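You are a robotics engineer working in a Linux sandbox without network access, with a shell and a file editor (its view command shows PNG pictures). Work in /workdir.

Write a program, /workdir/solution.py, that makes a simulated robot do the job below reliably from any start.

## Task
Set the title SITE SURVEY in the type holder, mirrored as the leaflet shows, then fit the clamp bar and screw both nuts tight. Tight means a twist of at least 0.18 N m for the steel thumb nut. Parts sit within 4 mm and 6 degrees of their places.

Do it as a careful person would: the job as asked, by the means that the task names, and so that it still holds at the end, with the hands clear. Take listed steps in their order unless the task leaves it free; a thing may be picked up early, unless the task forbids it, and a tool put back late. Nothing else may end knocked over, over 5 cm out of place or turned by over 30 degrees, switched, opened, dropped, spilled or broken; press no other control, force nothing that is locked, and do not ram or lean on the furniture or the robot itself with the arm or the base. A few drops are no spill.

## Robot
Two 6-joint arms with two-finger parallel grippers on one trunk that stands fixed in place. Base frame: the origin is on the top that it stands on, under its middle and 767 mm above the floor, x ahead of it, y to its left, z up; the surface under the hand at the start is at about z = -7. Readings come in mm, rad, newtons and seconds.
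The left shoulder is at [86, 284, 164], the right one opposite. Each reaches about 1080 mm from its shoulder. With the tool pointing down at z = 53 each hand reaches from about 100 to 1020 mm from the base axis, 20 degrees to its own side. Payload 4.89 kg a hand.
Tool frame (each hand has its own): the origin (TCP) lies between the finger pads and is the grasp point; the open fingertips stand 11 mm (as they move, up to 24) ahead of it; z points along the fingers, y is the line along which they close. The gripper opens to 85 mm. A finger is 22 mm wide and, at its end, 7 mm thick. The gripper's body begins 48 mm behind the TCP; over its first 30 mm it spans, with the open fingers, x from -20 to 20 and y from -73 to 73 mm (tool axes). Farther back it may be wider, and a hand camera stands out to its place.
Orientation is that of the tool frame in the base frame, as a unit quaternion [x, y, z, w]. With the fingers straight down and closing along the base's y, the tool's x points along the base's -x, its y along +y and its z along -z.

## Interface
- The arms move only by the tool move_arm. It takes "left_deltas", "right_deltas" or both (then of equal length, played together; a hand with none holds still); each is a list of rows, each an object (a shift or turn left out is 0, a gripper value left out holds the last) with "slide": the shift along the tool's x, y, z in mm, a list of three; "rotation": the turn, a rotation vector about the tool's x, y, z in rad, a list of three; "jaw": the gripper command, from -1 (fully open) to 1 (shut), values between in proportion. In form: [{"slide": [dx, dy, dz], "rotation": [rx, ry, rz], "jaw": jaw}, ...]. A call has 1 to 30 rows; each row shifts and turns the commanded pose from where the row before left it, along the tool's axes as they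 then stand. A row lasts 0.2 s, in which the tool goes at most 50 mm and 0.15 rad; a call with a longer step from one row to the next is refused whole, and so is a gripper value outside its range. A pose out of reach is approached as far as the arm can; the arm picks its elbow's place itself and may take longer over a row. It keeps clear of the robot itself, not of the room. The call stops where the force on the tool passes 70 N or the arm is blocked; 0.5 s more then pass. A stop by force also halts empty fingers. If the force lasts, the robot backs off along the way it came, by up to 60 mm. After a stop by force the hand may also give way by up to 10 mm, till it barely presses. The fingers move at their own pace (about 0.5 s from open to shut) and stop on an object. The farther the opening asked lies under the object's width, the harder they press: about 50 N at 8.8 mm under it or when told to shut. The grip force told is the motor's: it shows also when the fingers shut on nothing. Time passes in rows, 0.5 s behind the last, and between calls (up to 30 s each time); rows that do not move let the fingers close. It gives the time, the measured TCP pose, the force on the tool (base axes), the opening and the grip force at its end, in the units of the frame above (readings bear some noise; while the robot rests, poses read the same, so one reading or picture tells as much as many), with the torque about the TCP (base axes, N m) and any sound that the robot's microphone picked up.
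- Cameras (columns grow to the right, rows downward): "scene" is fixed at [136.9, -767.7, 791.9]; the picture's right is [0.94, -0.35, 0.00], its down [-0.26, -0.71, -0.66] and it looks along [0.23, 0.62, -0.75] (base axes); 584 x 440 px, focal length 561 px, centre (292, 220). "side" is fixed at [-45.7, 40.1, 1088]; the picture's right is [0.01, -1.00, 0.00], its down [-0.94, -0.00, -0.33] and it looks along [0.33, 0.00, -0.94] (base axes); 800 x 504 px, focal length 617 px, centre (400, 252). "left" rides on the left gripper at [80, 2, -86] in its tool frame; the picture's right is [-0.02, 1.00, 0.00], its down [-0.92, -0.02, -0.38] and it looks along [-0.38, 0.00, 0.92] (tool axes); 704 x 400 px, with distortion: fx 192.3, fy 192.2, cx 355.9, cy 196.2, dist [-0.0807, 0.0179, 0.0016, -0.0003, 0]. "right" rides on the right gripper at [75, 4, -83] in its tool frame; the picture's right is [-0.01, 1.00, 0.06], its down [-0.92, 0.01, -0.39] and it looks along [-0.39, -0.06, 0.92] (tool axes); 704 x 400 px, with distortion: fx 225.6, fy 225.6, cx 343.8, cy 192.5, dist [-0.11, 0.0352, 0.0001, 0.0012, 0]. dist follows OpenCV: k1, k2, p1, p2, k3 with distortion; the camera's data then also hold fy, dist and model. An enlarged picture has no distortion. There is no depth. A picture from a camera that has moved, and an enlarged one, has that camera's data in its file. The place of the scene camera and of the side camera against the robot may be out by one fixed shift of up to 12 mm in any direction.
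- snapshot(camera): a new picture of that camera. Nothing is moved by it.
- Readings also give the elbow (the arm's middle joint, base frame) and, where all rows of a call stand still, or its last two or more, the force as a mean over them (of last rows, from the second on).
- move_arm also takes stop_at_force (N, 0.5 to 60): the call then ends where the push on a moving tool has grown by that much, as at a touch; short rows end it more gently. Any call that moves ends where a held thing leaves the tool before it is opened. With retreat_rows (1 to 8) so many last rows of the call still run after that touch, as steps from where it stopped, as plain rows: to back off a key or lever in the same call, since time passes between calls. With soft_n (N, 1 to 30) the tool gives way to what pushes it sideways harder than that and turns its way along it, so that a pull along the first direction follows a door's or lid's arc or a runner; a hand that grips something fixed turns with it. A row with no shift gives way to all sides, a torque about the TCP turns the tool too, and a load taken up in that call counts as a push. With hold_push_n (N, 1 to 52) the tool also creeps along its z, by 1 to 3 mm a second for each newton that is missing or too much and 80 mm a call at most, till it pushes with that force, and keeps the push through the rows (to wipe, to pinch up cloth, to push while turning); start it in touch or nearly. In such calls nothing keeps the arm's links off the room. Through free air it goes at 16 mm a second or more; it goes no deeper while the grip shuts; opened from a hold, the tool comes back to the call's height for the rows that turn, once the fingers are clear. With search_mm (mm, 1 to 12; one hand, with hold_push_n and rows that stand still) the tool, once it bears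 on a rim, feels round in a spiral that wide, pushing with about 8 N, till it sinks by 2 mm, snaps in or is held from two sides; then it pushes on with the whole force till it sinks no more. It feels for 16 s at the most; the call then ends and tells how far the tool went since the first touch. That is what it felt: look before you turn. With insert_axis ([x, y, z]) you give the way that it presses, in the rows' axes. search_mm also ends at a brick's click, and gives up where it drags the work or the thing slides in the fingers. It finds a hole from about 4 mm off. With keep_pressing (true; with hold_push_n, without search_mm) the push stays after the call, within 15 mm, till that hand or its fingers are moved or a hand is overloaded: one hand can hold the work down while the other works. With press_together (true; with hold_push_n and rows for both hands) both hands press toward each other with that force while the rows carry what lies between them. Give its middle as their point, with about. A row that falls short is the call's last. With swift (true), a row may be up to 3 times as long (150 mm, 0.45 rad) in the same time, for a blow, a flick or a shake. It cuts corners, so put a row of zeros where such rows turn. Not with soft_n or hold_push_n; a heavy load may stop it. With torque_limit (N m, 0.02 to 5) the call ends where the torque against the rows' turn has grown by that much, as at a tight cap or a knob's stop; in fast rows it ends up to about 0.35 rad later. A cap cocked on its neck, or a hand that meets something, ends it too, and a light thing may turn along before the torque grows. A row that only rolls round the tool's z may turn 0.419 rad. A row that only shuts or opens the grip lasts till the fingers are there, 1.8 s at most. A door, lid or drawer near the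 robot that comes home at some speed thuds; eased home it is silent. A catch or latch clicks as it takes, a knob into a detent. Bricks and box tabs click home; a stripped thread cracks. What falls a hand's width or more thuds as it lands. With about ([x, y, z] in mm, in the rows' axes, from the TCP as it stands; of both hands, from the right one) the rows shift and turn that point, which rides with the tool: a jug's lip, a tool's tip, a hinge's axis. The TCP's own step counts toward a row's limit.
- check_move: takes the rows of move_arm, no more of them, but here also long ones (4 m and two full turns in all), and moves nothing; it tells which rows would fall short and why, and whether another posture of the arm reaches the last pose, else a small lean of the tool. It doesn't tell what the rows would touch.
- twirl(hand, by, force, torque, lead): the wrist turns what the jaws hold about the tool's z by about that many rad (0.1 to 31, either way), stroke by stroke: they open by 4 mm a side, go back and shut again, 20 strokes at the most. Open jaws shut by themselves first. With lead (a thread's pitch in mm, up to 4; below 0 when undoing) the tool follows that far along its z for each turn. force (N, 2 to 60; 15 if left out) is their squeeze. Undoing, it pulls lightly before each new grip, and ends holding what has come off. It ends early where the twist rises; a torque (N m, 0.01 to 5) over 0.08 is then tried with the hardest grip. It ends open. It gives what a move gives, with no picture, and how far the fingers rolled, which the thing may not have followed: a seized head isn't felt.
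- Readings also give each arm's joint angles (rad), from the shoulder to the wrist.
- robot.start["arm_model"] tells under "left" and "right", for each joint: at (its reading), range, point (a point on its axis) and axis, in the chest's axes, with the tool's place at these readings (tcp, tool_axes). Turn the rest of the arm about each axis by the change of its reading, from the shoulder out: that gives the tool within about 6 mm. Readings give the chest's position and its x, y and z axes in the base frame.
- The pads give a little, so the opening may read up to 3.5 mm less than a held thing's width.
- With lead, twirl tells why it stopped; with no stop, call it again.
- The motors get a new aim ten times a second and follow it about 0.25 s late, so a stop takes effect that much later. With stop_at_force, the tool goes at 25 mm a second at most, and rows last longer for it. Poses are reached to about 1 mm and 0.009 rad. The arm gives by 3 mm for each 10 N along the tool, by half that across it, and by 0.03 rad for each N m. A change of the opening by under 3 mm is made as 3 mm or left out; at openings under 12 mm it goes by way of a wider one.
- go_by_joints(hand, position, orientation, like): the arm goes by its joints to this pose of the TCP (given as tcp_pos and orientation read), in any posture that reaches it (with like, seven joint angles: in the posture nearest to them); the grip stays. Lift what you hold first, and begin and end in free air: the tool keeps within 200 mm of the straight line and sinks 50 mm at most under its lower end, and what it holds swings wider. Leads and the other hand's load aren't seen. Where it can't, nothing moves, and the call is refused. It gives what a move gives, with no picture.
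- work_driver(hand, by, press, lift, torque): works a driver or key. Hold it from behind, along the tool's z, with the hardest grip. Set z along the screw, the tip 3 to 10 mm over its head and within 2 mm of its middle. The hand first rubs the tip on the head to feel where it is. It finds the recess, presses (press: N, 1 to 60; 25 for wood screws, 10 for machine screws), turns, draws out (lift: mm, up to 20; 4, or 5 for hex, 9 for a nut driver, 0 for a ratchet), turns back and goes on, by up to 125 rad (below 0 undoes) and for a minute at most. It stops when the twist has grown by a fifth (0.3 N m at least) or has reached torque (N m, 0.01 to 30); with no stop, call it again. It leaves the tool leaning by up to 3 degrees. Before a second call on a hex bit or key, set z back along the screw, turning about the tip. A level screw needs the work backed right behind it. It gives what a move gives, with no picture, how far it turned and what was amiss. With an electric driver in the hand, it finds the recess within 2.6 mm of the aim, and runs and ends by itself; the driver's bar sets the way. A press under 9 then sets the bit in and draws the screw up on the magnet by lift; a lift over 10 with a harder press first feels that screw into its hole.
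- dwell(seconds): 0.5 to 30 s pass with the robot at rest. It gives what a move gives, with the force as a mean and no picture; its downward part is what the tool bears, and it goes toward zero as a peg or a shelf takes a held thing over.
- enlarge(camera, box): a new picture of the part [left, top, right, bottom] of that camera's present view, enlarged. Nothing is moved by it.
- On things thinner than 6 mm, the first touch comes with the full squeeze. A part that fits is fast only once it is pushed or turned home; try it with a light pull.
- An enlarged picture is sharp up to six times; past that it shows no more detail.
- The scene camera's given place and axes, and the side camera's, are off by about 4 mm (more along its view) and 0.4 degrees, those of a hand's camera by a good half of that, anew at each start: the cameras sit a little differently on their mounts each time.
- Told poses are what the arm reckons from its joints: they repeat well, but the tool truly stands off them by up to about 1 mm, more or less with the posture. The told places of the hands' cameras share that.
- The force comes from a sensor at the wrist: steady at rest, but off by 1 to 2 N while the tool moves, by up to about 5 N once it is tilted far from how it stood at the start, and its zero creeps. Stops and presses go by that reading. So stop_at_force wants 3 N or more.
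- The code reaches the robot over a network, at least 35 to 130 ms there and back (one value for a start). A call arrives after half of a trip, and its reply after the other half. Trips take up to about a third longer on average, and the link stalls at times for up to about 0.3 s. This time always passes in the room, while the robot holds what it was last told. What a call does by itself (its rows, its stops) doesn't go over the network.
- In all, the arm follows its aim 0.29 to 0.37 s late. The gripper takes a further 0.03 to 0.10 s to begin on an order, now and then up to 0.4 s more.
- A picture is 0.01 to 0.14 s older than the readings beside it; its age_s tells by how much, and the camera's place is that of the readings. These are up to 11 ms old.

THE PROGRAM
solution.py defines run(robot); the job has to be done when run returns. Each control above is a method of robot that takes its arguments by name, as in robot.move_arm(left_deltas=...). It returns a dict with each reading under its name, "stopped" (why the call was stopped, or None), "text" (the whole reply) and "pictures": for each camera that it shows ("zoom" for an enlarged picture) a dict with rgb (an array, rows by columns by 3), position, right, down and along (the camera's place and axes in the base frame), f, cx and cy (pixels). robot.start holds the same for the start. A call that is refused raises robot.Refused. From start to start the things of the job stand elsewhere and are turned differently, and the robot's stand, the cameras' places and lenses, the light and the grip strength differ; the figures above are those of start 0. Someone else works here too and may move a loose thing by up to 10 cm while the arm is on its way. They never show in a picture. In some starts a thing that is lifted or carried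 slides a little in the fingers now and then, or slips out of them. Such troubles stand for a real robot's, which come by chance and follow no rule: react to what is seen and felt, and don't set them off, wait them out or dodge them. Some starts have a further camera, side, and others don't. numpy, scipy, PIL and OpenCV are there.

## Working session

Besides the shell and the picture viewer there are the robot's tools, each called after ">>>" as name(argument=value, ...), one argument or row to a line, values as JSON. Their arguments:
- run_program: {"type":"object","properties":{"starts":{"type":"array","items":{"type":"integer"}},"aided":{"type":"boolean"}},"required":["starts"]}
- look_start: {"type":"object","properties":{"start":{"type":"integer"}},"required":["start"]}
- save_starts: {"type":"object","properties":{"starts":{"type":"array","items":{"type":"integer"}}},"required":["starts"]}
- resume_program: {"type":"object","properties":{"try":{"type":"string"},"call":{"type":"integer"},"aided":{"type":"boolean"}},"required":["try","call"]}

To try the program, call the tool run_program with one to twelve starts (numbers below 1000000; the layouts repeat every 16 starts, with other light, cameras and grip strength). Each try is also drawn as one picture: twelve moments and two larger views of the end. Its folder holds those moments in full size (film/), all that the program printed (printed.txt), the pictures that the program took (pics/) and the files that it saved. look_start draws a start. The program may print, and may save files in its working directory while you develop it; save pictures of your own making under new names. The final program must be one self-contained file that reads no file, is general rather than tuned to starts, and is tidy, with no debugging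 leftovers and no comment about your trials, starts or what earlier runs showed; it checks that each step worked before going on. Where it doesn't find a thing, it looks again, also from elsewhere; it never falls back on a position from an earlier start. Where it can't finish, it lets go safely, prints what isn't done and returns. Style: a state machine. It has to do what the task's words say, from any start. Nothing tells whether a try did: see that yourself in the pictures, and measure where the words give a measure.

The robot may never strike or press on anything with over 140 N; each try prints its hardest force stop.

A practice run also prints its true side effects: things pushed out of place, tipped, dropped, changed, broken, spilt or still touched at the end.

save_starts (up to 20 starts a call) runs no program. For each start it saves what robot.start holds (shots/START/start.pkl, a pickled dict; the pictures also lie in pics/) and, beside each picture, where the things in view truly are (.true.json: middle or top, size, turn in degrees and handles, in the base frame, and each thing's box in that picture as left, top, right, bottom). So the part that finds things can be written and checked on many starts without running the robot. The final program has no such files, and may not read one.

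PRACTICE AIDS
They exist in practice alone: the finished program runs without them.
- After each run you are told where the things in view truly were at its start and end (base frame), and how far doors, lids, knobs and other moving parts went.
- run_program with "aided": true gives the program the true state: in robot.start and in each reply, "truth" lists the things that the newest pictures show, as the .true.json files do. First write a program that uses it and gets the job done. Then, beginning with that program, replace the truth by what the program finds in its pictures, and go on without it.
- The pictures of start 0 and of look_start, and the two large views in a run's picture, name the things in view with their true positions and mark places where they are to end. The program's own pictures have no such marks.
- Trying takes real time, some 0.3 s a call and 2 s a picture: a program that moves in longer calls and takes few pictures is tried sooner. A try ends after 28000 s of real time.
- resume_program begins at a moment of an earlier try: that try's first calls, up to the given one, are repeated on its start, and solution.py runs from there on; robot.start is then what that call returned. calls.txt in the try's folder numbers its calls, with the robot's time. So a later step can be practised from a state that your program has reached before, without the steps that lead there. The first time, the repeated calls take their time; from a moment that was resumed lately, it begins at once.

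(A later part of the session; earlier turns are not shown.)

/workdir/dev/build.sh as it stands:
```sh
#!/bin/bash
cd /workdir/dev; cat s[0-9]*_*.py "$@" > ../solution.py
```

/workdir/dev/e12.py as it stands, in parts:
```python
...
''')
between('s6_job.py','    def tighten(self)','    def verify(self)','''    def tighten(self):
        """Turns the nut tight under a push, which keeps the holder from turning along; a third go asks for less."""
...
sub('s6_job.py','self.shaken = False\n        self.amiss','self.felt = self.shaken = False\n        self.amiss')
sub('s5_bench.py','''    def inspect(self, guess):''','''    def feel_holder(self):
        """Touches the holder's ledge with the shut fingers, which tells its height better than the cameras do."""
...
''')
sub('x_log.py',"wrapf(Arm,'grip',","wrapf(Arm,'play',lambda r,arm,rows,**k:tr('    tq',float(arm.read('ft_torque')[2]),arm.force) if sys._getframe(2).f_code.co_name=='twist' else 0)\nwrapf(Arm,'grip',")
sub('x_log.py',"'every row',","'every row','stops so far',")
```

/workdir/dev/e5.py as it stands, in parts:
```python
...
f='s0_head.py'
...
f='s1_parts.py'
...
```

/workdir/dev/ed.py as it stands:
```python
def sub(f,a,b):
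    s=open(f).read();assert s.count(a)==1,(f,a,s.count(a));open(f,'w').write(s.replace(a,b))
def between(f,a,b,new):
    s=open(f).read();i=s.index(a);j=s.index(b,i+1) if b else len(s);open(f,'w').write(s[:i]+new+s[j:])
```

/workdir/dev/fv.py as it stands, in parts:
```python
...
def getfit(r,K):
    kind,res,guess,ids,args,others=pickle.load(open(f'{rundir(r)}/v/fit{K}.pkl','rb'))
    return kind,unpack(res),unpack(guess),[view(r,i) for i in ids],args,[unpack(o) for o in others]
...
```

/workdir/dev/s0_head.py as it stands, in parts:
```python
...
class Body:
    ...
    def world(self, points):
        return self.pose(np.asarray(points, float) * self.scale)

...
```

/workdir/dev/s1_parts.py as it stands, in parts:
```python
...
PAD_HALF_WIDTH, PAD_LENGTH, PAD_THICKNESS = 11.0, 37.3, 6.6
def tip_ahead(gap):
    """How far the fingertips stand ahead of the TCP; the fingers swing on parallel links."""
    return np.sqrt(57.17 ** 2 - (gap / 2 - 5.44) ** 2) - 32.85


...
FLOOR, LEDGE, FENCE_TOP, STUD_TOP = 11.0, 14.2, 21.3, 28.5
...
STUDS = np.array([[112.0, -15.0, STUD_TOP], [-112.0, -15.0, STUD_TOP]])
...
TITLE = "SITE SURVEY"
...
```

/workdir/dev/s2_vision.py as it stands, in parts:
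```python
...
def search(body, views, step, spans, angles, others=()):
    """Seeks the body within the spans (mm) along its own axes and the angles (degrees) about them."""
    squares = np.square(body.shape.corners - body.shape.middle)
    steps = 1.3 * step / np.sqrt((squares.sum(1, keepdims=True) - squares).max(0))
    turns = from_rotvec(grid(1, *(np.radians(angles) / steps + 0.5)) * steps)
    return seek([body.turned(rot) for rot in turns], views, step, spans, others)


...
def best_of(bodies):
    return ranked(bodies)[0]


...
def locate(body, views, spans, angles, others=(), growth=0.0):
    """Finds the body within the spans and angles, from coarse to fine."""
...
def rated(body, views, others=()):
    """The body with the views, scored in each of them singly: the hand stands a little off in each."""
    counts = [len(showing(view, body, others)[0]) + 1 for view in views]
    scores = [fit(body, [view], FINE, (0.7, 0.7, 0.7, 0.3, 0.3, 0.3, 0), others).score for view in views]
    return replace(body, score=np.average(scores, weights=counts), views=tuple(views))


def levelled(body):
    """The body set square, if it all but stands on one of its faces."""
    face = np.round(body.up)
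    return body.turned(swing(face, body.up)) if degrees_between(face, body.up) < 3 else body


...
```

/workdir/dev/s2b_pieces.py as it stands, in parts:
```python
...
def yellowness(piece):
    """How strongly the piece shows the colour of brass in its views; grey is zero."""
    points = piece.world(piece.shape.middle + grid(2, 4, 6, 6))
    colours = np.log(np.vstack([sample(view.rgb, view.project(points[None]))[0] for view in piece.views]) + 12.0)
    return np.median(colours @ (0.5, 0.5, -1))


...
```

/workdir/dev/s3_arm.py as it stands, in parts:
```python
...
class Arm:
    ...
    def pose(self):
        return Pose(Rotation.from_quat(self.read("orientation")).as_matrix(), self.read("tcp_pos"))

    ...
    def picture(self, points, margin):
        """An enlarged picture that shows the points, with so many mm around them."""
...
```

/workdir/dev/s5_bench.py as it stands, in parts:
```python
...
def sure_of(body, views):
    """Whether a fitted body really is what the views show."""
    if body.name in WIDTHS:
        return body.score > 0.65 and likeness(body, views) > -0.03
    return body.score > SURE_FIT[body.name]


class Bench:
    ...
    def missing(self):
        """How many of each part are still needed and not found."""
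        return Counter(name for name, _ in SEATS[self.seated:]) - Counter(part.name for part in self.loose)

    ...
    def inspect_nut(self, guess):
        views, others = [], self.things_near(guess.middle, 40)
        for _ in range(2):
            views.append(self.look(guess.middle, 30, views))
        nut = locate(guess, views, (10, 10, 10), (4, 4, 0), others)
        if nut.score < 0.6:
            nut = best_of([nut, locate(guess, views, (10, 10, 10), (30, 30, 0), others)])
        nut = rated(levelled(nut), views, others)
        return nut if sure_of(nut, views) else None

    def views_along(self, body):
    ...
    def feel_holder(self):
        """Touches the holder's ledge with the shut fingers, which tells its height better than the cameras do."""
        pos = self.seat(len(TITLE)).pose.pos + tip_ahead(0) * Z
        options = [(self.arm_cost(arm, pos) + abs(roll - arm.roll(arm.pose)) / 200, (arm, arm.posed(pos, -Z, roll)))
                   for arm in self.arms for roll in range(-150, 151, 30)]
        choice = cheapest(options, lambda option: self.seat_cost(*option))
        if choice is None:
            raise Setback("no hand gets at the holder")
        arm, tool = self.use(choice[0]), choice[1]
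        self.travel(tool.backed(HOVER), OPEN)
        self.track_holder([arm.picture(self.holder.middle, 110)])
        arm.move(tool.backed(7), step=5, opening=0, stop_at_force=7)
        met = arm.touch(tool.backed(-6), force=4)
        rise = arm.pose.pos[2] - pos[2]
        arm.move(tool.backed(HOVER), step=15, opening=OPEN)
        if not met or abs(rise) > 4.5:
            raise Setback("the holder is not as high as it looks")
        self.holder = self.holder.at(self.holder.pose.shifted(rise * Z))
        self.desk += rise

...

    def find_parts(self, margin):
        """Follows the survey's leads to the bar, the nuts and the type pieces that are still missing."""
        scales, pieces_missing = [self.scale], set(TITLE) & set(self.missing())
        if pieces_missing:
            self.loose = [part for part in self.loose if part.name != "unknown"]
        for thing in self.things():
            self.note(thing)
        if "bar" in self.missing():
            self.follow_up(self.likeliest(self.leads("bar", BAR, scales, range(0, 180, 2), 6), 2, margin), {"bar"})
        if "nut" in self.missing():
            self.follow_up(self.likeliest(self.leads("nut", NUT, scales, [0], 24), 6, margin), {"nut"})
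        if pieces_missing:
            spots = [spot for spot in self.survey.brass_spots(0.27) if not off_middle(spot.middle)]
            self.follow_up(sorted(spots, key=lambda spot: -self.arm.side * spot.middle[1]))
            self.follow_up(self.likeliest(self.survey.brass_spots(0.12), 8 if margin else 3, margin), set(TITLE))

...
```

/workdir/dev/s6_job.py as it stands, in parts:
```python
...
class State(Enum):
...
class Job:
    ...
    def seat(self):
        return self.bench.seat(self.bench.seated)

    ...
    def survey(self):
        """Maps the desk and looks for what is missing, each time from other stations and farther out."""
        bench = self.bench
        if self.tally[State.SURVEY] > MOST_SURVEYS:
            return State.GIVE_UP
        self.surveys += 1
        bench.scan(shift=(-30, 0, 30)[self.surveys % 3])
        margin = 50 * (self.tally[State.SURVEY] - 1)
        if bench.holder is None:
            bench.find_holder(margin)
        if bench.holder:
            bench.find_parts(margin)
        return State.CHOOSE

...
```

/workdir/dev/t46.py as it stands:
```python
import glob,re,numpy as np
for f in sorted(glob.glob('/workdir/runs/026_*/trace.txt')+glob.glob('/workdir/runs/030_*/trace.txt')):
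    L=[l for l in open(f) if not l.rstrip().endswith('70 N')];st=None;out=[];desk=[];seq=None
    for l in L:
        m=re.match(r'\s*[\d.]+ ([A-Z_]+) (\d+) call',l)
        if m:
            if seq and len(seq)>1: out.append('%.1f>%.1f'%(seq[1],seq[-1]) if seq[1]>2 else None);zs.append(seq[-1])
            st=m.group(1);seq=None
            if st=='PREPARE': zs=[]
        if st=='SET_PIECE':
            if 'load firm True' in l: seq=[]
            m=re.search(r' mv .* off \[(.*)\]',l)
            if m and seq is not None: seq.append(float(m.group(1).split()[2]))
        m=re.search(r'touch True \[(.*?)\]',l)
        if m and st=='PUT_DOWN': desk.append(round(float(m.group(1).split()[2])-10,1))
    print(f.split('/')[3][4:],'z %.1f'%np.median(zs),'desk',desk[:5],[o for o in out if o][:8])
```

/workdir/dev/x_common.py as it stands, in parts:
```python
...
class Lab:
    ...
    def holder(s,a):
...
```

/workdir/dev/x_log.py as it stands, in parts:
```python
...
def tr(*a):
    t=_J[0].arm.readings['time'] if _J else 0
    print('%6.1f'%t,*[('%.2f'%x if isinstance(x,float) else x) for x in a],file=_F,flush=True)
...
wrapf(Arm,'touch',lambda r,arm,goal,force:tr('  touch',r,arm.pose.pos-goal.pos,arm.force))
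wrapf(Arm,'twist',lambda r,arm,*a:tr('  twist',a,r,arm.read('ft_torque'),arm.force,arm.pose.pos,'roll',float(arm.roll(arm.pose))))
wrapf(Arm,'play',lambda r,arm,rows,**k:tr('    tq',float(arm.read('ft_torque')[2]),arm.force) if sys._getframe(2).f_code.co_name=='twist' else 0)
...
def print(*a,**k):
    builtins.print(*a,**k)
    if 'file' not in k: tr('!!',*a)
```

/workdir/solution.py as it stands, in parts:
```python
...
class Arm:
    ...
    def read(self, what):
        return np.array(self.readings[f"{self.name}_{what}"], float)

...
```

View /workdir/pics/a.png

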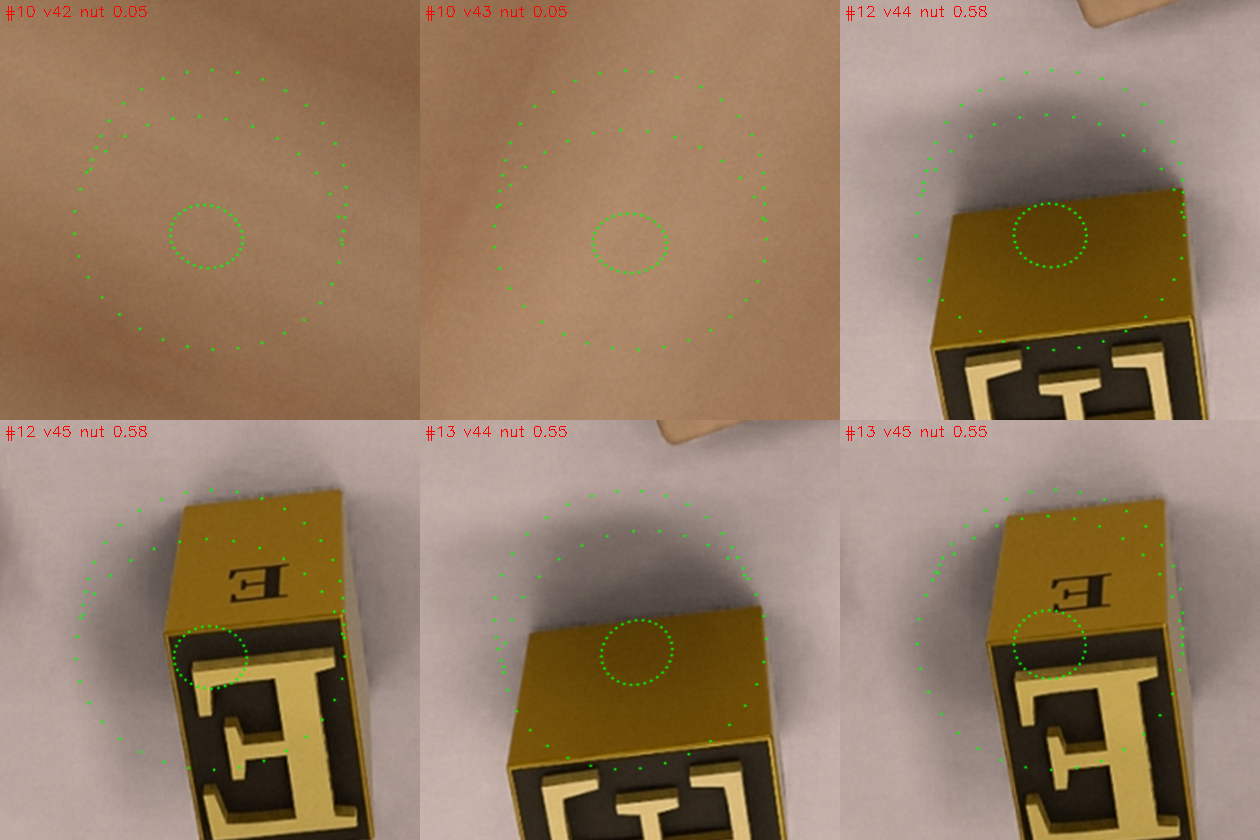

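View /workdir/pics/b.png

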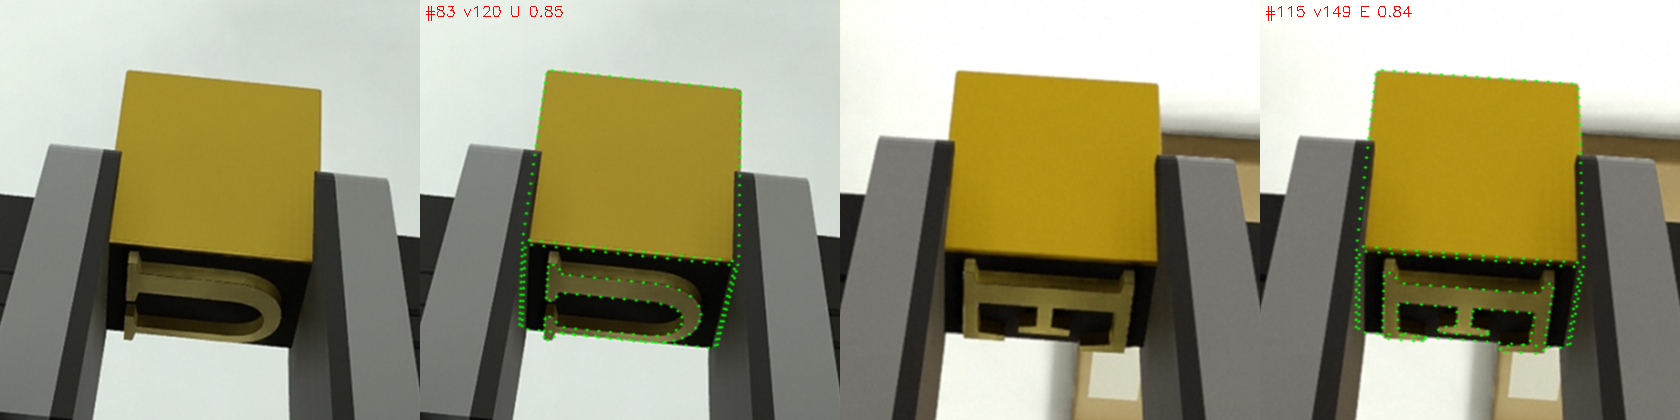

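```bash
cd /workdir
cat dev/fv.py | head -40; sed -n 1,233p dev/s2_vision.py
```

```text
"""viewer: python3 fv.py run K [K..]  (fits)   or  vN (views)"""
from lib import *
import sys
def rundir(r): return sorted(glob.glob(f'/workdir/runs/{r}*'))[0] if '_' not in r else f'/workdir/runs/{r}'
def view(r,n):
    l=pickle.load(open(f'{rundir(r)}/v/{n}.pkl','rb'));l['pic']['rgb']=cv2.imdecode(l['pic']['rgb'],1);v=mk(l);v.n=n;return v
def unpack(p):
    if p is None: return None
    name,n,rot,pos,sc,score=p
    if name=='holder': sh=holder_with_row(n-len(HOLDER.prisms)) if n>len(HOLDER.prisms) else HOLDER
    elif name=='unknown': sh=piece_shape('E')
    else: sh=shape_of(name)
    return Body(name,sh,Pose(rot,pos),sc,score)
def getfit(r,K):
    kind,res,guess,ids,args,others=pickle.load(open(f'{rundir(r)}/v/fit{K}.pkl','rb'))
    return kind,unpack(res),unpack(guess),[view(r,i) for i in ids],args,[unpack(o) for o in others]
def crop(v,bs,others,size=420,half=None,dots=True):
    b=bs[0];P=v.project(b.corners);c=np.clip((P.min(0)+P.max(0))/2,0,v.rgb.shape[1::-1]);h=np.ptp(P,axis=0).max()*.75
    if half: h=half*v.pixels_per_mm(b.middle)
    if h>v.rgb.shape[0]*.7:
        return draw(v,bs if dots else [],others,k=size/v.rgb.shape[0])
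    k=size/2/h;im=draw(v,bs if dots else [],others,k=k)
    return cv2.getRectSubPix(im,(size,size),tuple(float(x) for x in (c+.5)*k-.5))
def pe(p): return np.r_[p.pos,np.degrees(rotvec(p.rot))].round(2)
if __name__=='__main__':
    r=sys.argv[1];ims=[];cols=3;size=420;raw=False
    for a in sys.argv[2:]:
        if a[0]=='c': cols=int(a[1:]);continue
        if a[0]=='s': size=int(a[1:]);continue
        if a=='raw': raw=True;continue
        if a[0]=='v': v=view(r,int(a[1:]));ims.append(draw(v,[],k=size/v.rgb.shape[0]));continue
        kind,res,guess,V,args,others=getfit(r,int(a))
        for v in V:
            if raw: ims.append(crop(v,[res],others,size,dots=False))
            im=crop(v,[res],others,size);cv2.putText(im,f'#{a} v{v.n} {res.name} {res.score:.2f}',(4,16),0,.5,(0,0,255),1);ims.append(im)
    tile(ims,min(cols,len(ims)))


# ---------------------------------------------------------------- pictures and edge fitting


def camera_pose(picture):
    axes = np.c_[picture["right"], picture["down"], picture["along"]]
    return Pose(from_rotvec(rotvec(axes)), picture["position"])


def recent_property(method):
    """A property that is kept for the last few objects only, to spare memory."""
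    return property(lru_cache(10)(method))


class View:
    """An enlarged picture of a hand's camera, with the hand that stands in it."""

    def __init__(self, picture, tool, mount, gap):
        self.rgb, self.f = picture["rgb"], picture["f"]
        self.centre = np.array([picture["cx"], picture["cy"]]) - 0.5
        self.tool, self.pose = tool, tool @ mount
        self.eye = self.pose.pos
        self.screens = [Body("hand", gripper_shape(round(gap) + 2 * (gap < 30)), tool)]

    def reduced(self, point, pixels_per_mm):
        """The same view with no more than this resolution at the point."""
        factor = min(1.0, pixels_per_mm / self.pixels_per_mm(point))
        view = copy.copy(self)
        view.rgb = cv2.resize(self.rgb, None, fx=factor, fy=factor, interpolation=cv2.INTER_AREA)
        view.f, view.centre = self.f * factor, (self.centre + 0.5) * factor - 0.5
        return view

    @recent_property
    def smooth(self):
        return cv2.GaussianBlur(np.sqrt(self.rgb.astype(np.float32) + 10), (0, 0), 0.9)

    @recent_property
    def grain(self):
        """The step in colour that an edge has to exceed."""
        steps = np.linalg.norm(self.smooth[::3, 2:] - self.smooth[::3, :-2], axis=2)
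        return max(0.12, 2.5 * float(np.median(steps)))

    @recent_property
    def structure(self):
        """The products xx, xy and yy of the colour gradient at each pixel."""
        dx, dy = (cv2.Sobel(self.smooth, cv2.CV_32F, *order, scale=0.25) for order in ((1, 0), (0, 1)))
        return cv2.GaussianBlur(np.dstack([(dx * dx).sum(2), (dx * dy).sum(2), (dy * dy).sum(2)]), (0, 0), 1)

    def project(self, points):
        local = (points - self.eye) @ self.pose.rot
        return self.centre + self.f * local[..., :2] / np.maximum(local[..., 2:], 1)

    def rays(self, pixels):
        return unit(at_height((np.atleast_2d(pixels) - self.centre) / self.f, 1.0) @ self.pose.rot.T)

    def on_level(self, pixels, z):
        rays = self.rays(pixels)
        return self.eye + rays * (z - self.eye[2]) / np.minimum(rays[:, 2:], -0.05)

    def pixels_per_mm(self, point):
        return self.f / max((point - self.eye) @ self.pose.rot[:, 2], 30)

    def shows(self, points, others=()):
        pixels = self.project(points)
        shown = np.all((pixels > 3) & (pixels < np.array(self.rgb.shape[1::-1]) - 4), 1)
        for body in (*self.screens, *others):
            shown[shown] = ~body.hides(points[shown], self.eye, 0.7)
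        return shown

    def edge_support(self, pixels, directions):
        """From 0 to 1, how clearly an edge that runs this way in space shows at each pixel."""
        local = directions @ self.pose.rot
        u, v = (self.f * local[..., i] - (pixels[..., i] - self.centre[i]) * local[..., 2] for i in (0, 1))
        xx, xy, yy = cv2.split(sample(self.structure, pixels))
        along = (u * u * xx + 2 * u * v * xy + v * v * yy) / (u * u + v * v + 1e-6)
        return np.maximum(xx + yy - 6 * along, 0) / (xx + yy + (1.5 * self.grain) ** 2)


def sample(image, pixels):
    """The image's values at a two-dimensional array of pixels."""
    pixels = pixels.astype(np.float32)
    return cv2.remap(image, pixels[..., 0], pixels[..., 1], cv2.INTER_LINEAR, borderMode=cv2.BORDER_REPLICATE)


def showing(view, body, others):
    """The body's edge points that show in the view, and their directions."""
    seen = body.shape.seen_from(body.local(view.eye))
    points = body.world(body.shape.points[seen])
    shown = view.shows(points, others)
    return points[shown], body.shape.tangents[seen[shown]] @ body.pose.rot.T


def seek(guesses, views, step, spans, others=()):
    """Shifts each guess over a grid in its own axes; returns the one that the edges support best."""
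    views = [view.reduced(guesses[0].pose.pos, 2.5 / step) for view in views]
    results = []
    for body in guesses:
        shifts = grid(step, *spans) @ body.pose.rot.T
        total, count = np.zeros(len(shifts)), 0
        for view in views:
            points, directions = showing(view, body, others)
            if len(points):
                pick = np.linspace(0, len(points) - 1, min(len(points), 150)).astype(int)
                pixels = view.project(points[pick] + shifts[:, None])
                total += view.edge_support(pixels, directions[pick]).mean(1) * len(points)
                count += len(points)
        results.append(body.at(body.pose.shifted(shifts[total.argmax()])))
        results[-1].score = total.max() / max(count, 20)
    return best_of(results)


def search(body, views, step, spans, angles, others=()):
    """Seeks the body within the spans (mm) along its own axes and the angles (degrees) about them."""
    squares = np.square(body.shape.corners - body.shape.middle)
    steps = 1.3 * step / np.sqrt((squares.sum(1, keepdims=True) - squares).max(0))
    turns = from_rotvec(grid(1, *(np.radians(angles) / steps + 0.5)) * steps)
    return seek([body.turned(rot) for rot in turns], views, step, spans, others)


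def ranked(bodies):
    return sorted(bodies, key=lambda body: -body.score)


def best_of(bodies):
    return ranked(bodies)[0]


def match_edges(view, body, reach, others):
    """Seeks the body's edges within reach (mm) of where they should show.

    Returns the edge points that were found, the normals of the planes through the eye and the
    found edges, and how many points should show.
    """
    points, directions = showing(view, body, others)
    if not len(points):
        return points, points, 0
    pixels = view.project(points)
    along = unit(view.project(points + 0.1 * directions) - pixels)
    sideways = np.c_[-along[:, 1], along[:, 0]]
    span = reach * view.pixels_per_mm(points.mean(0)) + 1
    offsets = np.arange(-int(span) - 2, int(span) + 3)
    lines = pixels[:, None] + offsets[None, :, None] * sideways[:, None]
    profile = np.mean([sample(view.smooth, lines + k * along[:, None]) for k in (-2, 0, 2)], 0)
    step = np.linalg.norm(profile[:, 2:] - profile[:, :-2], axis=2)
    left, peak, right, offsets = step[:, :-2], step[:, 1:-1], step[:, 2:], offsets[2:-2]
    merit = ((peak >= left) & (peak > right) & (peak > view.grain)) * np.sqrt(peak)
    merit = merit * np.exp(-(offsets / span) ** 2)
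    found = np.flatnonzero(merit.max(1) > 0)
    best = found, merit.argmax(1)[found]
    bend = np.minimum(left[best] - 2 * peak[best] + right[best], -1e-6)
    shift = offsets[best[1]] + 0.5 * (left[best] - right[best]) / bend
    edge = pixels[found] + shift[:, None] * sideways[found]
    return points[found], unit(np.cross(view.rays(edge), view.rays(edge + along[found]))), len(points)


def fit(body, views, reaches, slack, others=()):
    """Moves the body onto the edges in the views, in rounds of shrinking reach.

    slack is how far it may be out: along and about its own axes (mm, degrees) and in size.
    The score of the result is the share of its edge points that lie on an edge.
    """
    stiffness = 1 / np.square(np.r_[slack[:3], np.radians(slack[3:6]), slack[6]] + 1e-7)
    moved = np.zeros(7)
    body = body.at(body.pose)
    for reach in reaches:
        rows, misses, expected = [], [], 0
        for view in views:
            points, normals, count = match_edges(view, body, reach, others)
            local, normal = body.local(points), normals @ body.pose.rot
            rows.append(np.c_[normal, body.scale * np.cross(local, normal), (local * normal).sum(1)])
            misses.append((normals * (points - view.eye)).sum(1))
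            expected += count
        rows, misses, change = np.vstack(rows), np.concatenate(misses), np.zeros(7)
        for _ in range(4):
            weighted = rows.T * 4 / (1 + ((misses + rows @ change) / (0.4 * reach)) ** 2)
            change = -np.linalg.solve(weighted @ rows + np.diag(stiffness), weighted @ misses + stiffness * moved)
        moved += change
        body.pose = body.pose @ Pose(from_rotvec(change[3:6]), change[:3])
        body.scale += change[6]
        body.score = np.count_nonzero(np.abs(misses + rows @ change) < reach) / max(expected, 20)
    return body


FINE = (0.8, 0.6, 0.4, 0.35)


def locate(body, views, spans, angles, others=(), growth=0.0):
    """Finds the body within the spans and angles, from coarse to fine."""
    spans, angles = np.array(spans, float), np.array(angles, float)
    slack = (*np.minimum(spans, 3), *np.minimum(angles, 5), growth)
    coarse = search(body, views, np.clip(spans.max() / 5, 1.0, 2.0), spans, angles, others)
    starts = [coarse, fit(coarse, views, (2.0, 1.5, 1.0), slack, others)]
    starts = [seek([start], views, 0.6, np.minimum(spans, 1.9), others) for start in starts]
    return best_of([fit(start, views, FINE, slack, others) for start in starts])


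def refit(body, views, slack, others=()):
    """The body within the slack (mm along and degrees about its axes) of where it was expected."""
    return fit(seek([body], views, 0.5, slack[:3], others), views, FINE, (*slack, 0), others)


def track(body, views, slack, spans, angles, others=()):
    """The body about where it was expected, unless it fits clearly better farther off."""
    near = refit(body, views, slack, others)
    if near.score > 0.9:
        return near
    far = locate(body, views, spans, angles, others)
    return far if far.score > near.score + 0.06 else near


def rated(body, views, others=()):
    """The body with the views, scored in each of them singly: the hand stands a little off in each."""
    counts = [len(showing(view, body, others)[0]) + 1 for view in views]
    scores = [fit(body, [view], FINE, (0.7, 0.7, 0.7, 0.3, 0.3, 0.3, 0), others).score for view in views]
    return replace(body, score=np.average(scores, weights=counts), views=tuple(views))


def levelled(body):
    """The body set square, if it all but stands on one of its faces."""
    face = np.round(body.up)
    return body.turned(swing(face, body.up)) if degrees_between(face, body.up) < 3 else body


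def true_mount(views, gap):
    """Where the camera truly sits on the tool, judged by the finger pads in its views."""
    for view in views:
        view.screens = []
    told = pads_body(views[0].tool, gap)
    starts = [seek([told], views, 0.7, (4.5, 5.5, 4.5)), told]
    seen = best_of([fit(start, views, (1.0, 0.7, 0.5, 0.3, 0.3), (5, 5, 5, 0.3, 0.3, 0.3, 0)) for start in starts])
    return views[0].tool.inverse() @ told.pose @ seen.pose.inverse() @ views[0].pose, seen.score
```

```bash
cd /workdir/dev; cat > t49.py <<'E'
from fv import *
import re
from multiprocessing import Pool
def job(f):
    run=f.split('/')[3];out=[];seen={}
    for l in open(f):
        m=re.search(r"locate #(\d+) \[(\d+), (\d+)\] 'nut'",l)
        if m: seen.setdefault(m.group(2),[]).append(int(m.group(1)))
    for ks in seen.values():
        fits=[getfit(run,k) for k in ks]
        if tuple(fits[0][4][0])!=(10,10,10): continue
        _,_,guess,V,_,others=fits[0]
        nut=locate(guess,V,(10,10,10),(4,4,0),others)
        if nut.score<0.6: nut=best_of([nut,locate(guess,V,(10,10,10),(30,30,0),others)])
        nut=rated(levelled(nut),V,others)
        out.append((round(float(nut.score),2),round(float(yellowness(nut)),2),run[:3]+run[9:],ks[0]))
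    return out
if __name__=='__main__':
    R=sum(Pool(6).map(job,sorted(glob.glob('/workdir/runs/026_*/trace.txt')+glob.glob('/workdir/runs/030_*/trace.txt')+glob.glob('/workdir/runs/034_*/trace.txt'))),[])
    R.sort();print(len(R));print([r for r in R if 0.4<r[0]<0.9]);print(sorted(r[1] for r in R if r[0]>=0.9))
E
time python3 t49.py
```

```text
96
[(0.44, 0.46, '0261026', 244), (0.5, 0.08, '0261026', 157), (0.52, 0.54, '0261026', 162), (0.52, 0.65, '0261026', 161), (0.6, 1.07, '0341044', 12), (0.76, 0.04, '0261026', 247), (0.78, 0.04, '0261026', 246)]
[-0.06, -0.04, -0.03, -0.03, -0.03, -0.03, -0.02, -0.02, -0.02, -0.02, -0.02, -0.02, -0.02, -0.01, 0.0, -0.0, -0.0, -0.0, -0.0, 0.0, 0.0, 0.0, 0.01, 0.01, 0.01, 0.01, 0.01, 0.01, 0.01, 0.01, 0.01, 0.01, 0.01, 0.01, 0.01, 0.02, 0.03, 0.03, 0.03, 0.03, 0.03, 0.04, 0.04, 0.04, 0.04, 0.04, 0.04, 0.05, 0.05, 0.06, 0.06, 0.06, 0.06, 0.06, 0.06, 0.06, 0.06, 0.06, 0.06, 0.06, 0.06, 0.07, 0.07, 0.07, 0.07, 0.07, 0.08, 0.08, 0.08, 0.08, 0.08, 0.08, 0.08, 0.09, 0.09, 0.09, 0.09, 0.09, 0.09, 0.09, 0.09, 0.1, 0.1, 0.1]
real	0m11.782s
user	0m17.464s
sys	0m1.054s
```

```bash
cd /workdir/dev; sed -i "s#glob.glob('/workdir/runs/026_\*/trace.txt')+glob.glob('/workdir/runs/030_\*/trace.txt')#glob.glob('/workdir/runs/'+__import__('sys').argv[1]+'_*/trace.txt')#" t46.py; python3 t46.py 030; python3 t46.py 034; sed -n 1,60p s1_parts.py
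```

```text
start1026 z 1.0 desk [0.7, 2.5, 2.8, 0.9, -0.1] []
start1040 z 0.5 desk [-0.8, 7.4, -0.5, -1.1, 6.1] []
start1041 z 1.0 desk [0.7, -0.7, 0.1, 0.9] []
start1042 z 0.9 desk [-1.7, -1.4, -1.8, -0.8, -1.0] ['2.1>1.3']
start1043 z 1.1 desk [1.8, -0.1, 2.6, 0.9, -3.8] ['2.1>2.2', '3.9>3.9']
start1049 z 1.2 desk [1.2, -0.0, 0.1, 0.4, 0.4] []
start1050 z 0.8 desk [0.5, -0.3, -0.0, -0.2, 0.4] ['2.0>2.0']
start1051 z 0.9 desk [0.0, 0.5, -0.1] ['2.0>0.1', '2.1>1.1']
start1053 z 0.8 desk [-1.6, 0.6, 0.4, -0.4, -1.0] []
start1054 z 2.2 desk [2.4, 2.8, 1.8, 1.7, 0.0] ['2.5>2.6', '2.7>2.7', '2.1>1.9', '2.4>2.3', '2.3>2.5', '2.9>2.6', '2.3>2.4', '2.1>2.2']
start1042 z 1.5 desk [0.7, -0.2, 0.2, 0.2, 2.1] ['2.3>1.5', '2.2>2.3']
start1044 z 0.8 desk [-0.6, 0.0, -0.7, 0.1, -0.6] []
start1045 z 1.1 desk [0.5, 0.9, -0.5, 0.2, -0.9] ['2.3>2.1']
start1046 z 1.6 desk [0.8, 2.4, 0.7, 1.1, 1.8] ['2.1>2.4', '2.2>1.9']
start1047 z 0.8 desk [0.2, -0.3, -0.4, 0.4, -1.5] []
start1048 z 0.8 desk [2.8, -0.6, -0.5, -0.5, 6.0] ['2.1>0.4']
start1052 z 1.1 desk [-0.1, 0.5, 0.8, 0.6] ['2.1>1.4']
start1054 z 1.1 desk [-0.2, 0.2, 1.2, 0.3, 0.2] []
start1055 z 1.1 desk [0.1, -0.4, -0.9, -0.3, 1.2] ['2.1>1.5']
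start1070 z 0.8 desk [-1.2, -1.2, -0.4, -1.1, -0.7] []

# ---------------------------------------------------------------- the gripper

PAD_HALF_WIDTH, PAD_LENGTH, PAD_THICKNESS = 11.0, 37.3, 6.6


def tip_ahead(gap):
    """How far the fingertips stand ahead of the TCP; the fingers swing on parallel links."""
    return np.sqrt(57.17 ** 2 - (gap / 2 - 5.44) ** 2) - 32.85


@lru_cache(None)
def gripper_shape(gap):
    tip, half = tip_ahead(gap), gap / 2
    prisms = [block(-20, 20, -73, 73, -78, -46), block(-38, 38, -62, 62, -110, -72),
              block(-54, -28, -16, 16, -120, -84), block(-42, 42, -42, 42, -240, -102)]
    for s in (-1, 1):
        pad = s * half, s * (half + PAD_THICKNESS), tip - PAD_LENGTH
        prisms += [block(-PAD_HALF_WIDTH, PAD_HALF_WIDTH, *pad, tip - 2.5), block(-8.5, 8.5, *pad, tip),
                   block(-8, 8, s * half, s * (half + 13.5), tip - PAD_LENGTH, tip - 5),
                   block(-14, 14, s * (half + 1), s * (half + 36), -48, tip - 35),
                   block(-19, 19, s * (half + 1), s * min(half + 50, 73), -48, tip - 52)]
    return Shape(prisms, 20.0)


CAMERA_HOUSING = Shape([block(-13, 13, -13, 13, -27, -2), block(-13, 13, 13, 58, -27, -12)], 20.0)


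def pads_body(tool, gap):
    """The two finger pads in detail, as a mark for the hand's camera."""
    tip, half, radius, rubber = tip_ahead(gap), gap / 2, 4.9, 1.55
    arc = circle(PAD_HALF_WIDTH - radius, tip - radius, radius, 20)[:6]
    back = [(-PAD_HALF_WIDTH, tip - PAD_LENGTH), (PAD_HALF_WIDTH, tip - PAD_LENGTH)]
    outline = np.vstack([back, arc, arc[::-1] * (-1, 1)])
    layers = [sorted((s * (half + a), s * (half + b)))
              for s in (-1, 1) for a, b in ((0, rubber), (rubber, PAD_THICKNESS))]
    return Body("pads", Shape([Prism(outline, *layer) for layer in layers], 1.5), tool @ Pose(turn(X, 90)))


# ---------------------------------------------------------------- the parts, at their nominal size

FLOOR, LEDGE, FENCE_TOP, STUD_TOP = 11.0, 14.2, 21.3, 28.5
FENCE_Y, STOP_X = 18.5, 81.2
STUDS = np.array([[112.0, -15.0, STUD_TOP], [-112.0, -15.0, STUD_TOP]])
HOLDER = Shape([block(-127.3, 127.3, -31.5, 31.6, 0, FLOOR),
                block(-126.9, 126.9, -31.5, -3.05, FLOOR, LEDGE, (0, 0, 1, 0)),
                block(-90, 90, FENCE_Y, 31.6, FLOOR, FENCE_TOP, (1, 0, 0, 0)),
                *(block(s * 81.3, s * 89.8, -2.7, FENCE_Y, FLOOR, 20.5) for s in (-1, 1)),
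                *(Prism(circle(x, y, 3.03, 16), LEDGE, top, 1.0) for x, y, top in STUDS)], 2.5)
HOLDER_ENDS = Shape(HOLDER.prisms, 2.5, lengthwise=False)
HOLDER_STUDS = Shape(HOLDER.prisms[-2:], 0.8)

BAR_HALF_WIDTH, BAR_THICKNESS, KNOB_RADIUS, KNOB_TOP = 11.45, 8.0, 6.5, 19.3
BAR_OUTLINE = np.vstack([circle(x * 121, y * (BAR_HALF_WIDTH - 3), 3, 12)[np.arange(3 * i, 3 * i + 4) % 12]
                         for i, (x, y) in enumerate(((1, 1), (-1, 1), (-1, -1), (1, -1)))])
BAR = Shape([Prism(BAR_OUTLINE, 0, BAR_THICKNESS), Prism(circle(0, 0, KNOB_RADIUS, 24), BAR_THICKNESS, KNOB_TOP, 0.8)],
            3.0, [(circle(x, 0, 3.3, 24), BAR_THICKNESS, 1) for x in STUDS[:, 0]])

NUT_RADIUS, NUT_HEIGHT, NUT_BOSS = 11.75, 11.0, 1.9
NUT = Shape([Prism(circle(0, 0, NUT_RADIUS), NUT_BOSS, NUT_HEIGHT), Prism(circle(0, 0, 7, 8), 0, NUT_BOSS)],
```

```bash
cd /workdir/dev; cat > e13.py <<'E'
from ed import *
sub('x_log.py',"lambda r,arm,*a:tr('  twist'","lambda r,arm,*a,**k:tr('  twist'")
sub('s5_bench.py','''        return nut if sure_of(nut, views) else None
''','''        return nut if nut.score > 0.68 and yellowness(nut) < 0.4 else None
''')
sub('s5_bench.py','''        pos = self.seat(len(TITLE)).pose.pos + tip_ahead(0) * Z
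''','''        pos = self.holder.world(np.array([50, STUDS[0, 1], LEDGE])) + (tip_ahead(0) - TIP_GIVE) * Z
''')
sub('s5_bench.py',"arm.picture(self.holder.middle, 110)","arm.picture(self.seat(0).middle, 55)")
sub('s1_parts.py',"PAD_HALF_WIDTH, PAD_LENGTH, PAD_THICKNESS = 11.0, 37.3, 6.6","PAD_HALF_WIDTH, PAD_LENGTH, PAD_THICKNESS, TIP_GIVE = 11.0, 37.3, 6.6, 0.6")
sub('s5_bench.py','''    def find_parts(self, margin):
        """Follows the survey's leads to the bar, the nuts and the type pieces that are still missing."""
        scales, pieces_missing = [self.scale], set(TITLE) & set(self.missing())
        if pieces_missing:
            self.loose = [part for part in self.loose if part.name != "unknown"]
''','''    def find_parts(self, margin, afresh):
        """Follows the survey's leads to the bar, the nuts and the type pieces that are still missing.

        A missing piece may have been taken for another part; afresh has them all inspected anew.
        """
        scales, pieces_missing = [self.scale], set(TITLE) & set(self.missing())
        if pieces_missing:
            self.loose = [part for part in self.loose if part.name != "unknown" and not afresh]
''')
sub('s6_job.py',"bench.find_parts(margin)","bench.find_parts(margin, afresh=self.tally[State.SURVEY] % 3 == 0)")
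E
python3 e13.py; sed -n 60,135p s1_parts.py | grep -n -A12 'SEATS' | head -40; grep -B14 -A22 'does not show in the fingers' ../runs/034_start1047/trace.txt | cut -c1-200 | head -50
```

```text
63:SEATS = [(letter, np.array([STOP_X - end + WIDTHS[letter] / 2, FENCE_Y - DEPTH / 2, FLOOR]))
64-         for letter, end in zip(TITLE, np.cumsum([WIDTHS[letter] for letter in TITLE]))]
65:SEATS += [("bar", np.r_[STUDS.mean(0)[:2], LEDGE])]
66:SEATS += [("nut", np.r_[stud[:2], LEDGE + BAR_THICKNESS]) for stud in STUDS]
67-
68-
69-@lru_cache(None)
70-def holder_with_row(count):
71-    """The holder with the first pieces of the title in it."""
72-    prisms, marks = list(HOLDER.prisms), []
73:    for letter, place in SEATS[:count]:
74-        prisms += [prism.shifted(place) for prism in piece_shape(letter).prisms]
75-        marks += [(ring + place[:2], z + place[2], facing) for ring, z, facing in piece_shape(letter).marks]
76-    return Shape(prisms, 2.5, marks)
 372.2     mv l 12 [330.5 450.4 299.6] err [-0.5   0.4   0.4   0.11 -0.11  0.23] F [ 0.7 -0.2 -0.4]
 377.1     mv r 20 [ 370.8 -252.2   81.4] err [-0.42  0.54 -0.39 -0.17 -0.2   0.19] F [ 1.8 -0.2  0.9]
 377.1   track #53 [95] 'E' 0.98 [ 0.11  0.38 -0.   -0.   -0.   -0.02] 0.34
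 378.2     mv r 1 [ 370.6 -252.3   61.6] err [-0.44  0.34 -0.59 -0.    0.   -0.18] F [ 0.8 -0.4  1. ]
 380.2     mv r 6 [ 370.6 -252.2   36.1] err [-0.49  0.25 -0.09  0.14  0.08 -0.07] F [ 1.3 -0.8  1.8]
 381.6     grip 9.70 21.60
 383.2     mv r 4 [ 370.1 -252.4   81.5] err [-0.35  0.41 -0.4  -0.11  0.03 -0.  ] F [ 1.4 -0.1 -0.2] off [  17.04 -255.58   40.36]
 383.2 SET_PIECE 3 call 298 cpu 90
 388.5     mv r 22 [433.3  -2.3  84.6] top 86 err [ 0.43  0.27  1.47 -0.12  0.14 -0.22] F [ 1.  -0.7 -0.5] off [39.48  0.41 43.45]
 388.5    locate #54 [96] 'holder' at [360.2   3.3   9.6] yaw -11.4 up [0. 0. 1.] sc 1.033 score 0.67 [-0.54  0.11  0.    0.    0.   -0.15]
 388.5   track #55 [96] 'holder' 0.67 [-0.53  0.11  0.    0.    0.   -0.14]
 389.8     mv r 1 [391.2   4.1  77.1] err [-0.54 -0.32  0.03  0.32 -0.13  0.1 ] F [ 1.8 -0.6  0.3] off [-2.38 -1.83 35.98]
 389.8    refit #56 [97] 'E' 0.75 [-0.04  0.12 -0.05 -0.26  0.2  -0.03]
 389.8    locate #57 [97] 'E' at [395.3   3.2  46. ] yaw -11.5 up [-0.31 -0.01  0.95] sc 1.033 score 0.78 [-4.06  0.31 -0.79  0.   18.04  0.01]
 389.8 !! SET_PIECE: the letter E does not show in the fingers.
 389.8   at right [391.   4.  77.] lean 0 roll -49 gap 21.60 F [ 1.8 -0.6  0.3] off [-2.38 -1.83 35.98]
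 389.8 RECOVER 3 call 303 cpu 91
 390.9     mv r 1 [391.1   4.   84.7] err [ 0.08 -0.12  0.13 -0.1   0.13 -0.  ] F [ 1.9 -0.3 -0.2] off [-2.54 -1.88 43.57]
 390.9 PUT_DOWN 3 call 304 cpu 91
 392.8     mv r 3 [455.7 100.2  74.7] err [-0.38 -0.05  0.06  0.21 -0.2   0.07] F [ 0.9 -0.6  0.7] off [ 41.99 106.1   33.58]
 392.8    refit #58 [98] 'E' 0.84 [ 0.51  0.33 -0.21 -0.05 -0.16  0.05]
 392.8   load firm True [-5.2  0.1 26. ] tilt 0.26
 395.0     mv r 6 [455.   99.9  45.9] err [-0.09  0.01  0.09  0.26 -0.01  0.14] F [ 2.1 -0.6  0.3] off [ 41.59 106.04   4.54]
 398.9   call 309 move_arm stopped in row 16 (right hand): the force on the tool changed by as much as was asked; the commanded pose now lies on the row's line, as far along as the tool got
 398.9   touch True [0.39 0.01 9.71] [ 2.2 -0.2  1.5]
 400.2     grip 30.70 30.50
 401.8     mv r 4 [455.   99.9  74.7] err [ 0.57 -0.18  0.   -0.   -0.   -0.  ] F [ 1.3 -0.6 -0.2]
 401.8 RECHECK 3 call 311 cpu 91
 403.8     mv r 2 [459.8 100.1  68.9] err [ 0.5   0.27 -0.25 -0.22 -0.14 -0.27] F [ 1.2 -0.7  0.7]
 407.0     mv r 11 [459.8 100.1  69.2] err [-0.27  0.5  -0.55  0.02 -0.16  0.09] F [ 1.  -0.6  1.3]
 407.0   identify #59 [99, 100] 'E' at [460.   99.9   4.2] yaw -0.2 up [ 0. -0.  1.] sc 1.033 score 0.93 0.36
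 409.4     mv r 3 [449.3 -14.7  72.2] err [ 0.15  0.05  0.19  0.08 -0.08 -0.2 ] F [1.9 0.1 0.6]
 412.6     mv r 11 [449.2 -14.4  72.7] err [-0.13 -0.15 -0.31 -0.    0.11 -0.01] F [ 0.9 -0.7  0.4]
 414.6     mv r 5 [270.6  20.6  72.5] err [-0.28  0.69 -0.11 -0.11  0.01 -0.07] F [ 1.5 -0.2  1.6]
 423.0     mv r 33 [270.9  21.2  72.1] err [-0.04 -0.1   0.29  0.16 -0.02  0.01] F [1.  0.3 1. ]
 423.0    locate #60 [101, 102, 103, 104] 'holder' at [360.    3.1   9.6] yaw -11.3 up [0. 0. 1.] sc 1.033 score 0.67 [-0.13 -0.31  0.    0.   -0.    0.07]
 423.0    locate #61 [101, 102, 103, 104] 'holder' at [360.    3.1   9.6] yaw -11.3 up [0. 0. 1.] sc 1.033 score 0.67 [-0.01  0.    0.    0.   -0.   -0.  ]
```

```bash
cd /workdir/dev; ./build.sh; python3 lint.py; ./build.sh x_log.py; python3 -c "
import ast;ast.parse(open('/workdir/solution.py').read())"; df -h /workdir | tail -1; free -g | head -2
```

```text
unused local __init__ layer
unused local __init__ layer
unused def prepare
unused def feel
unused def choose
unused def set_piece
unused def fit_bar
unused def place_nut
unused def start_nut
unused def run_down
unused def tighten
unused def verify
unused def recover
unused def recheck
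unused def review
unused def give_up
2200 lines
/dev/vda        252G   14G   69G  17% /
               total        used        free      shared  buff/cache   available
Mem:               3           0           3           0           0           3
```

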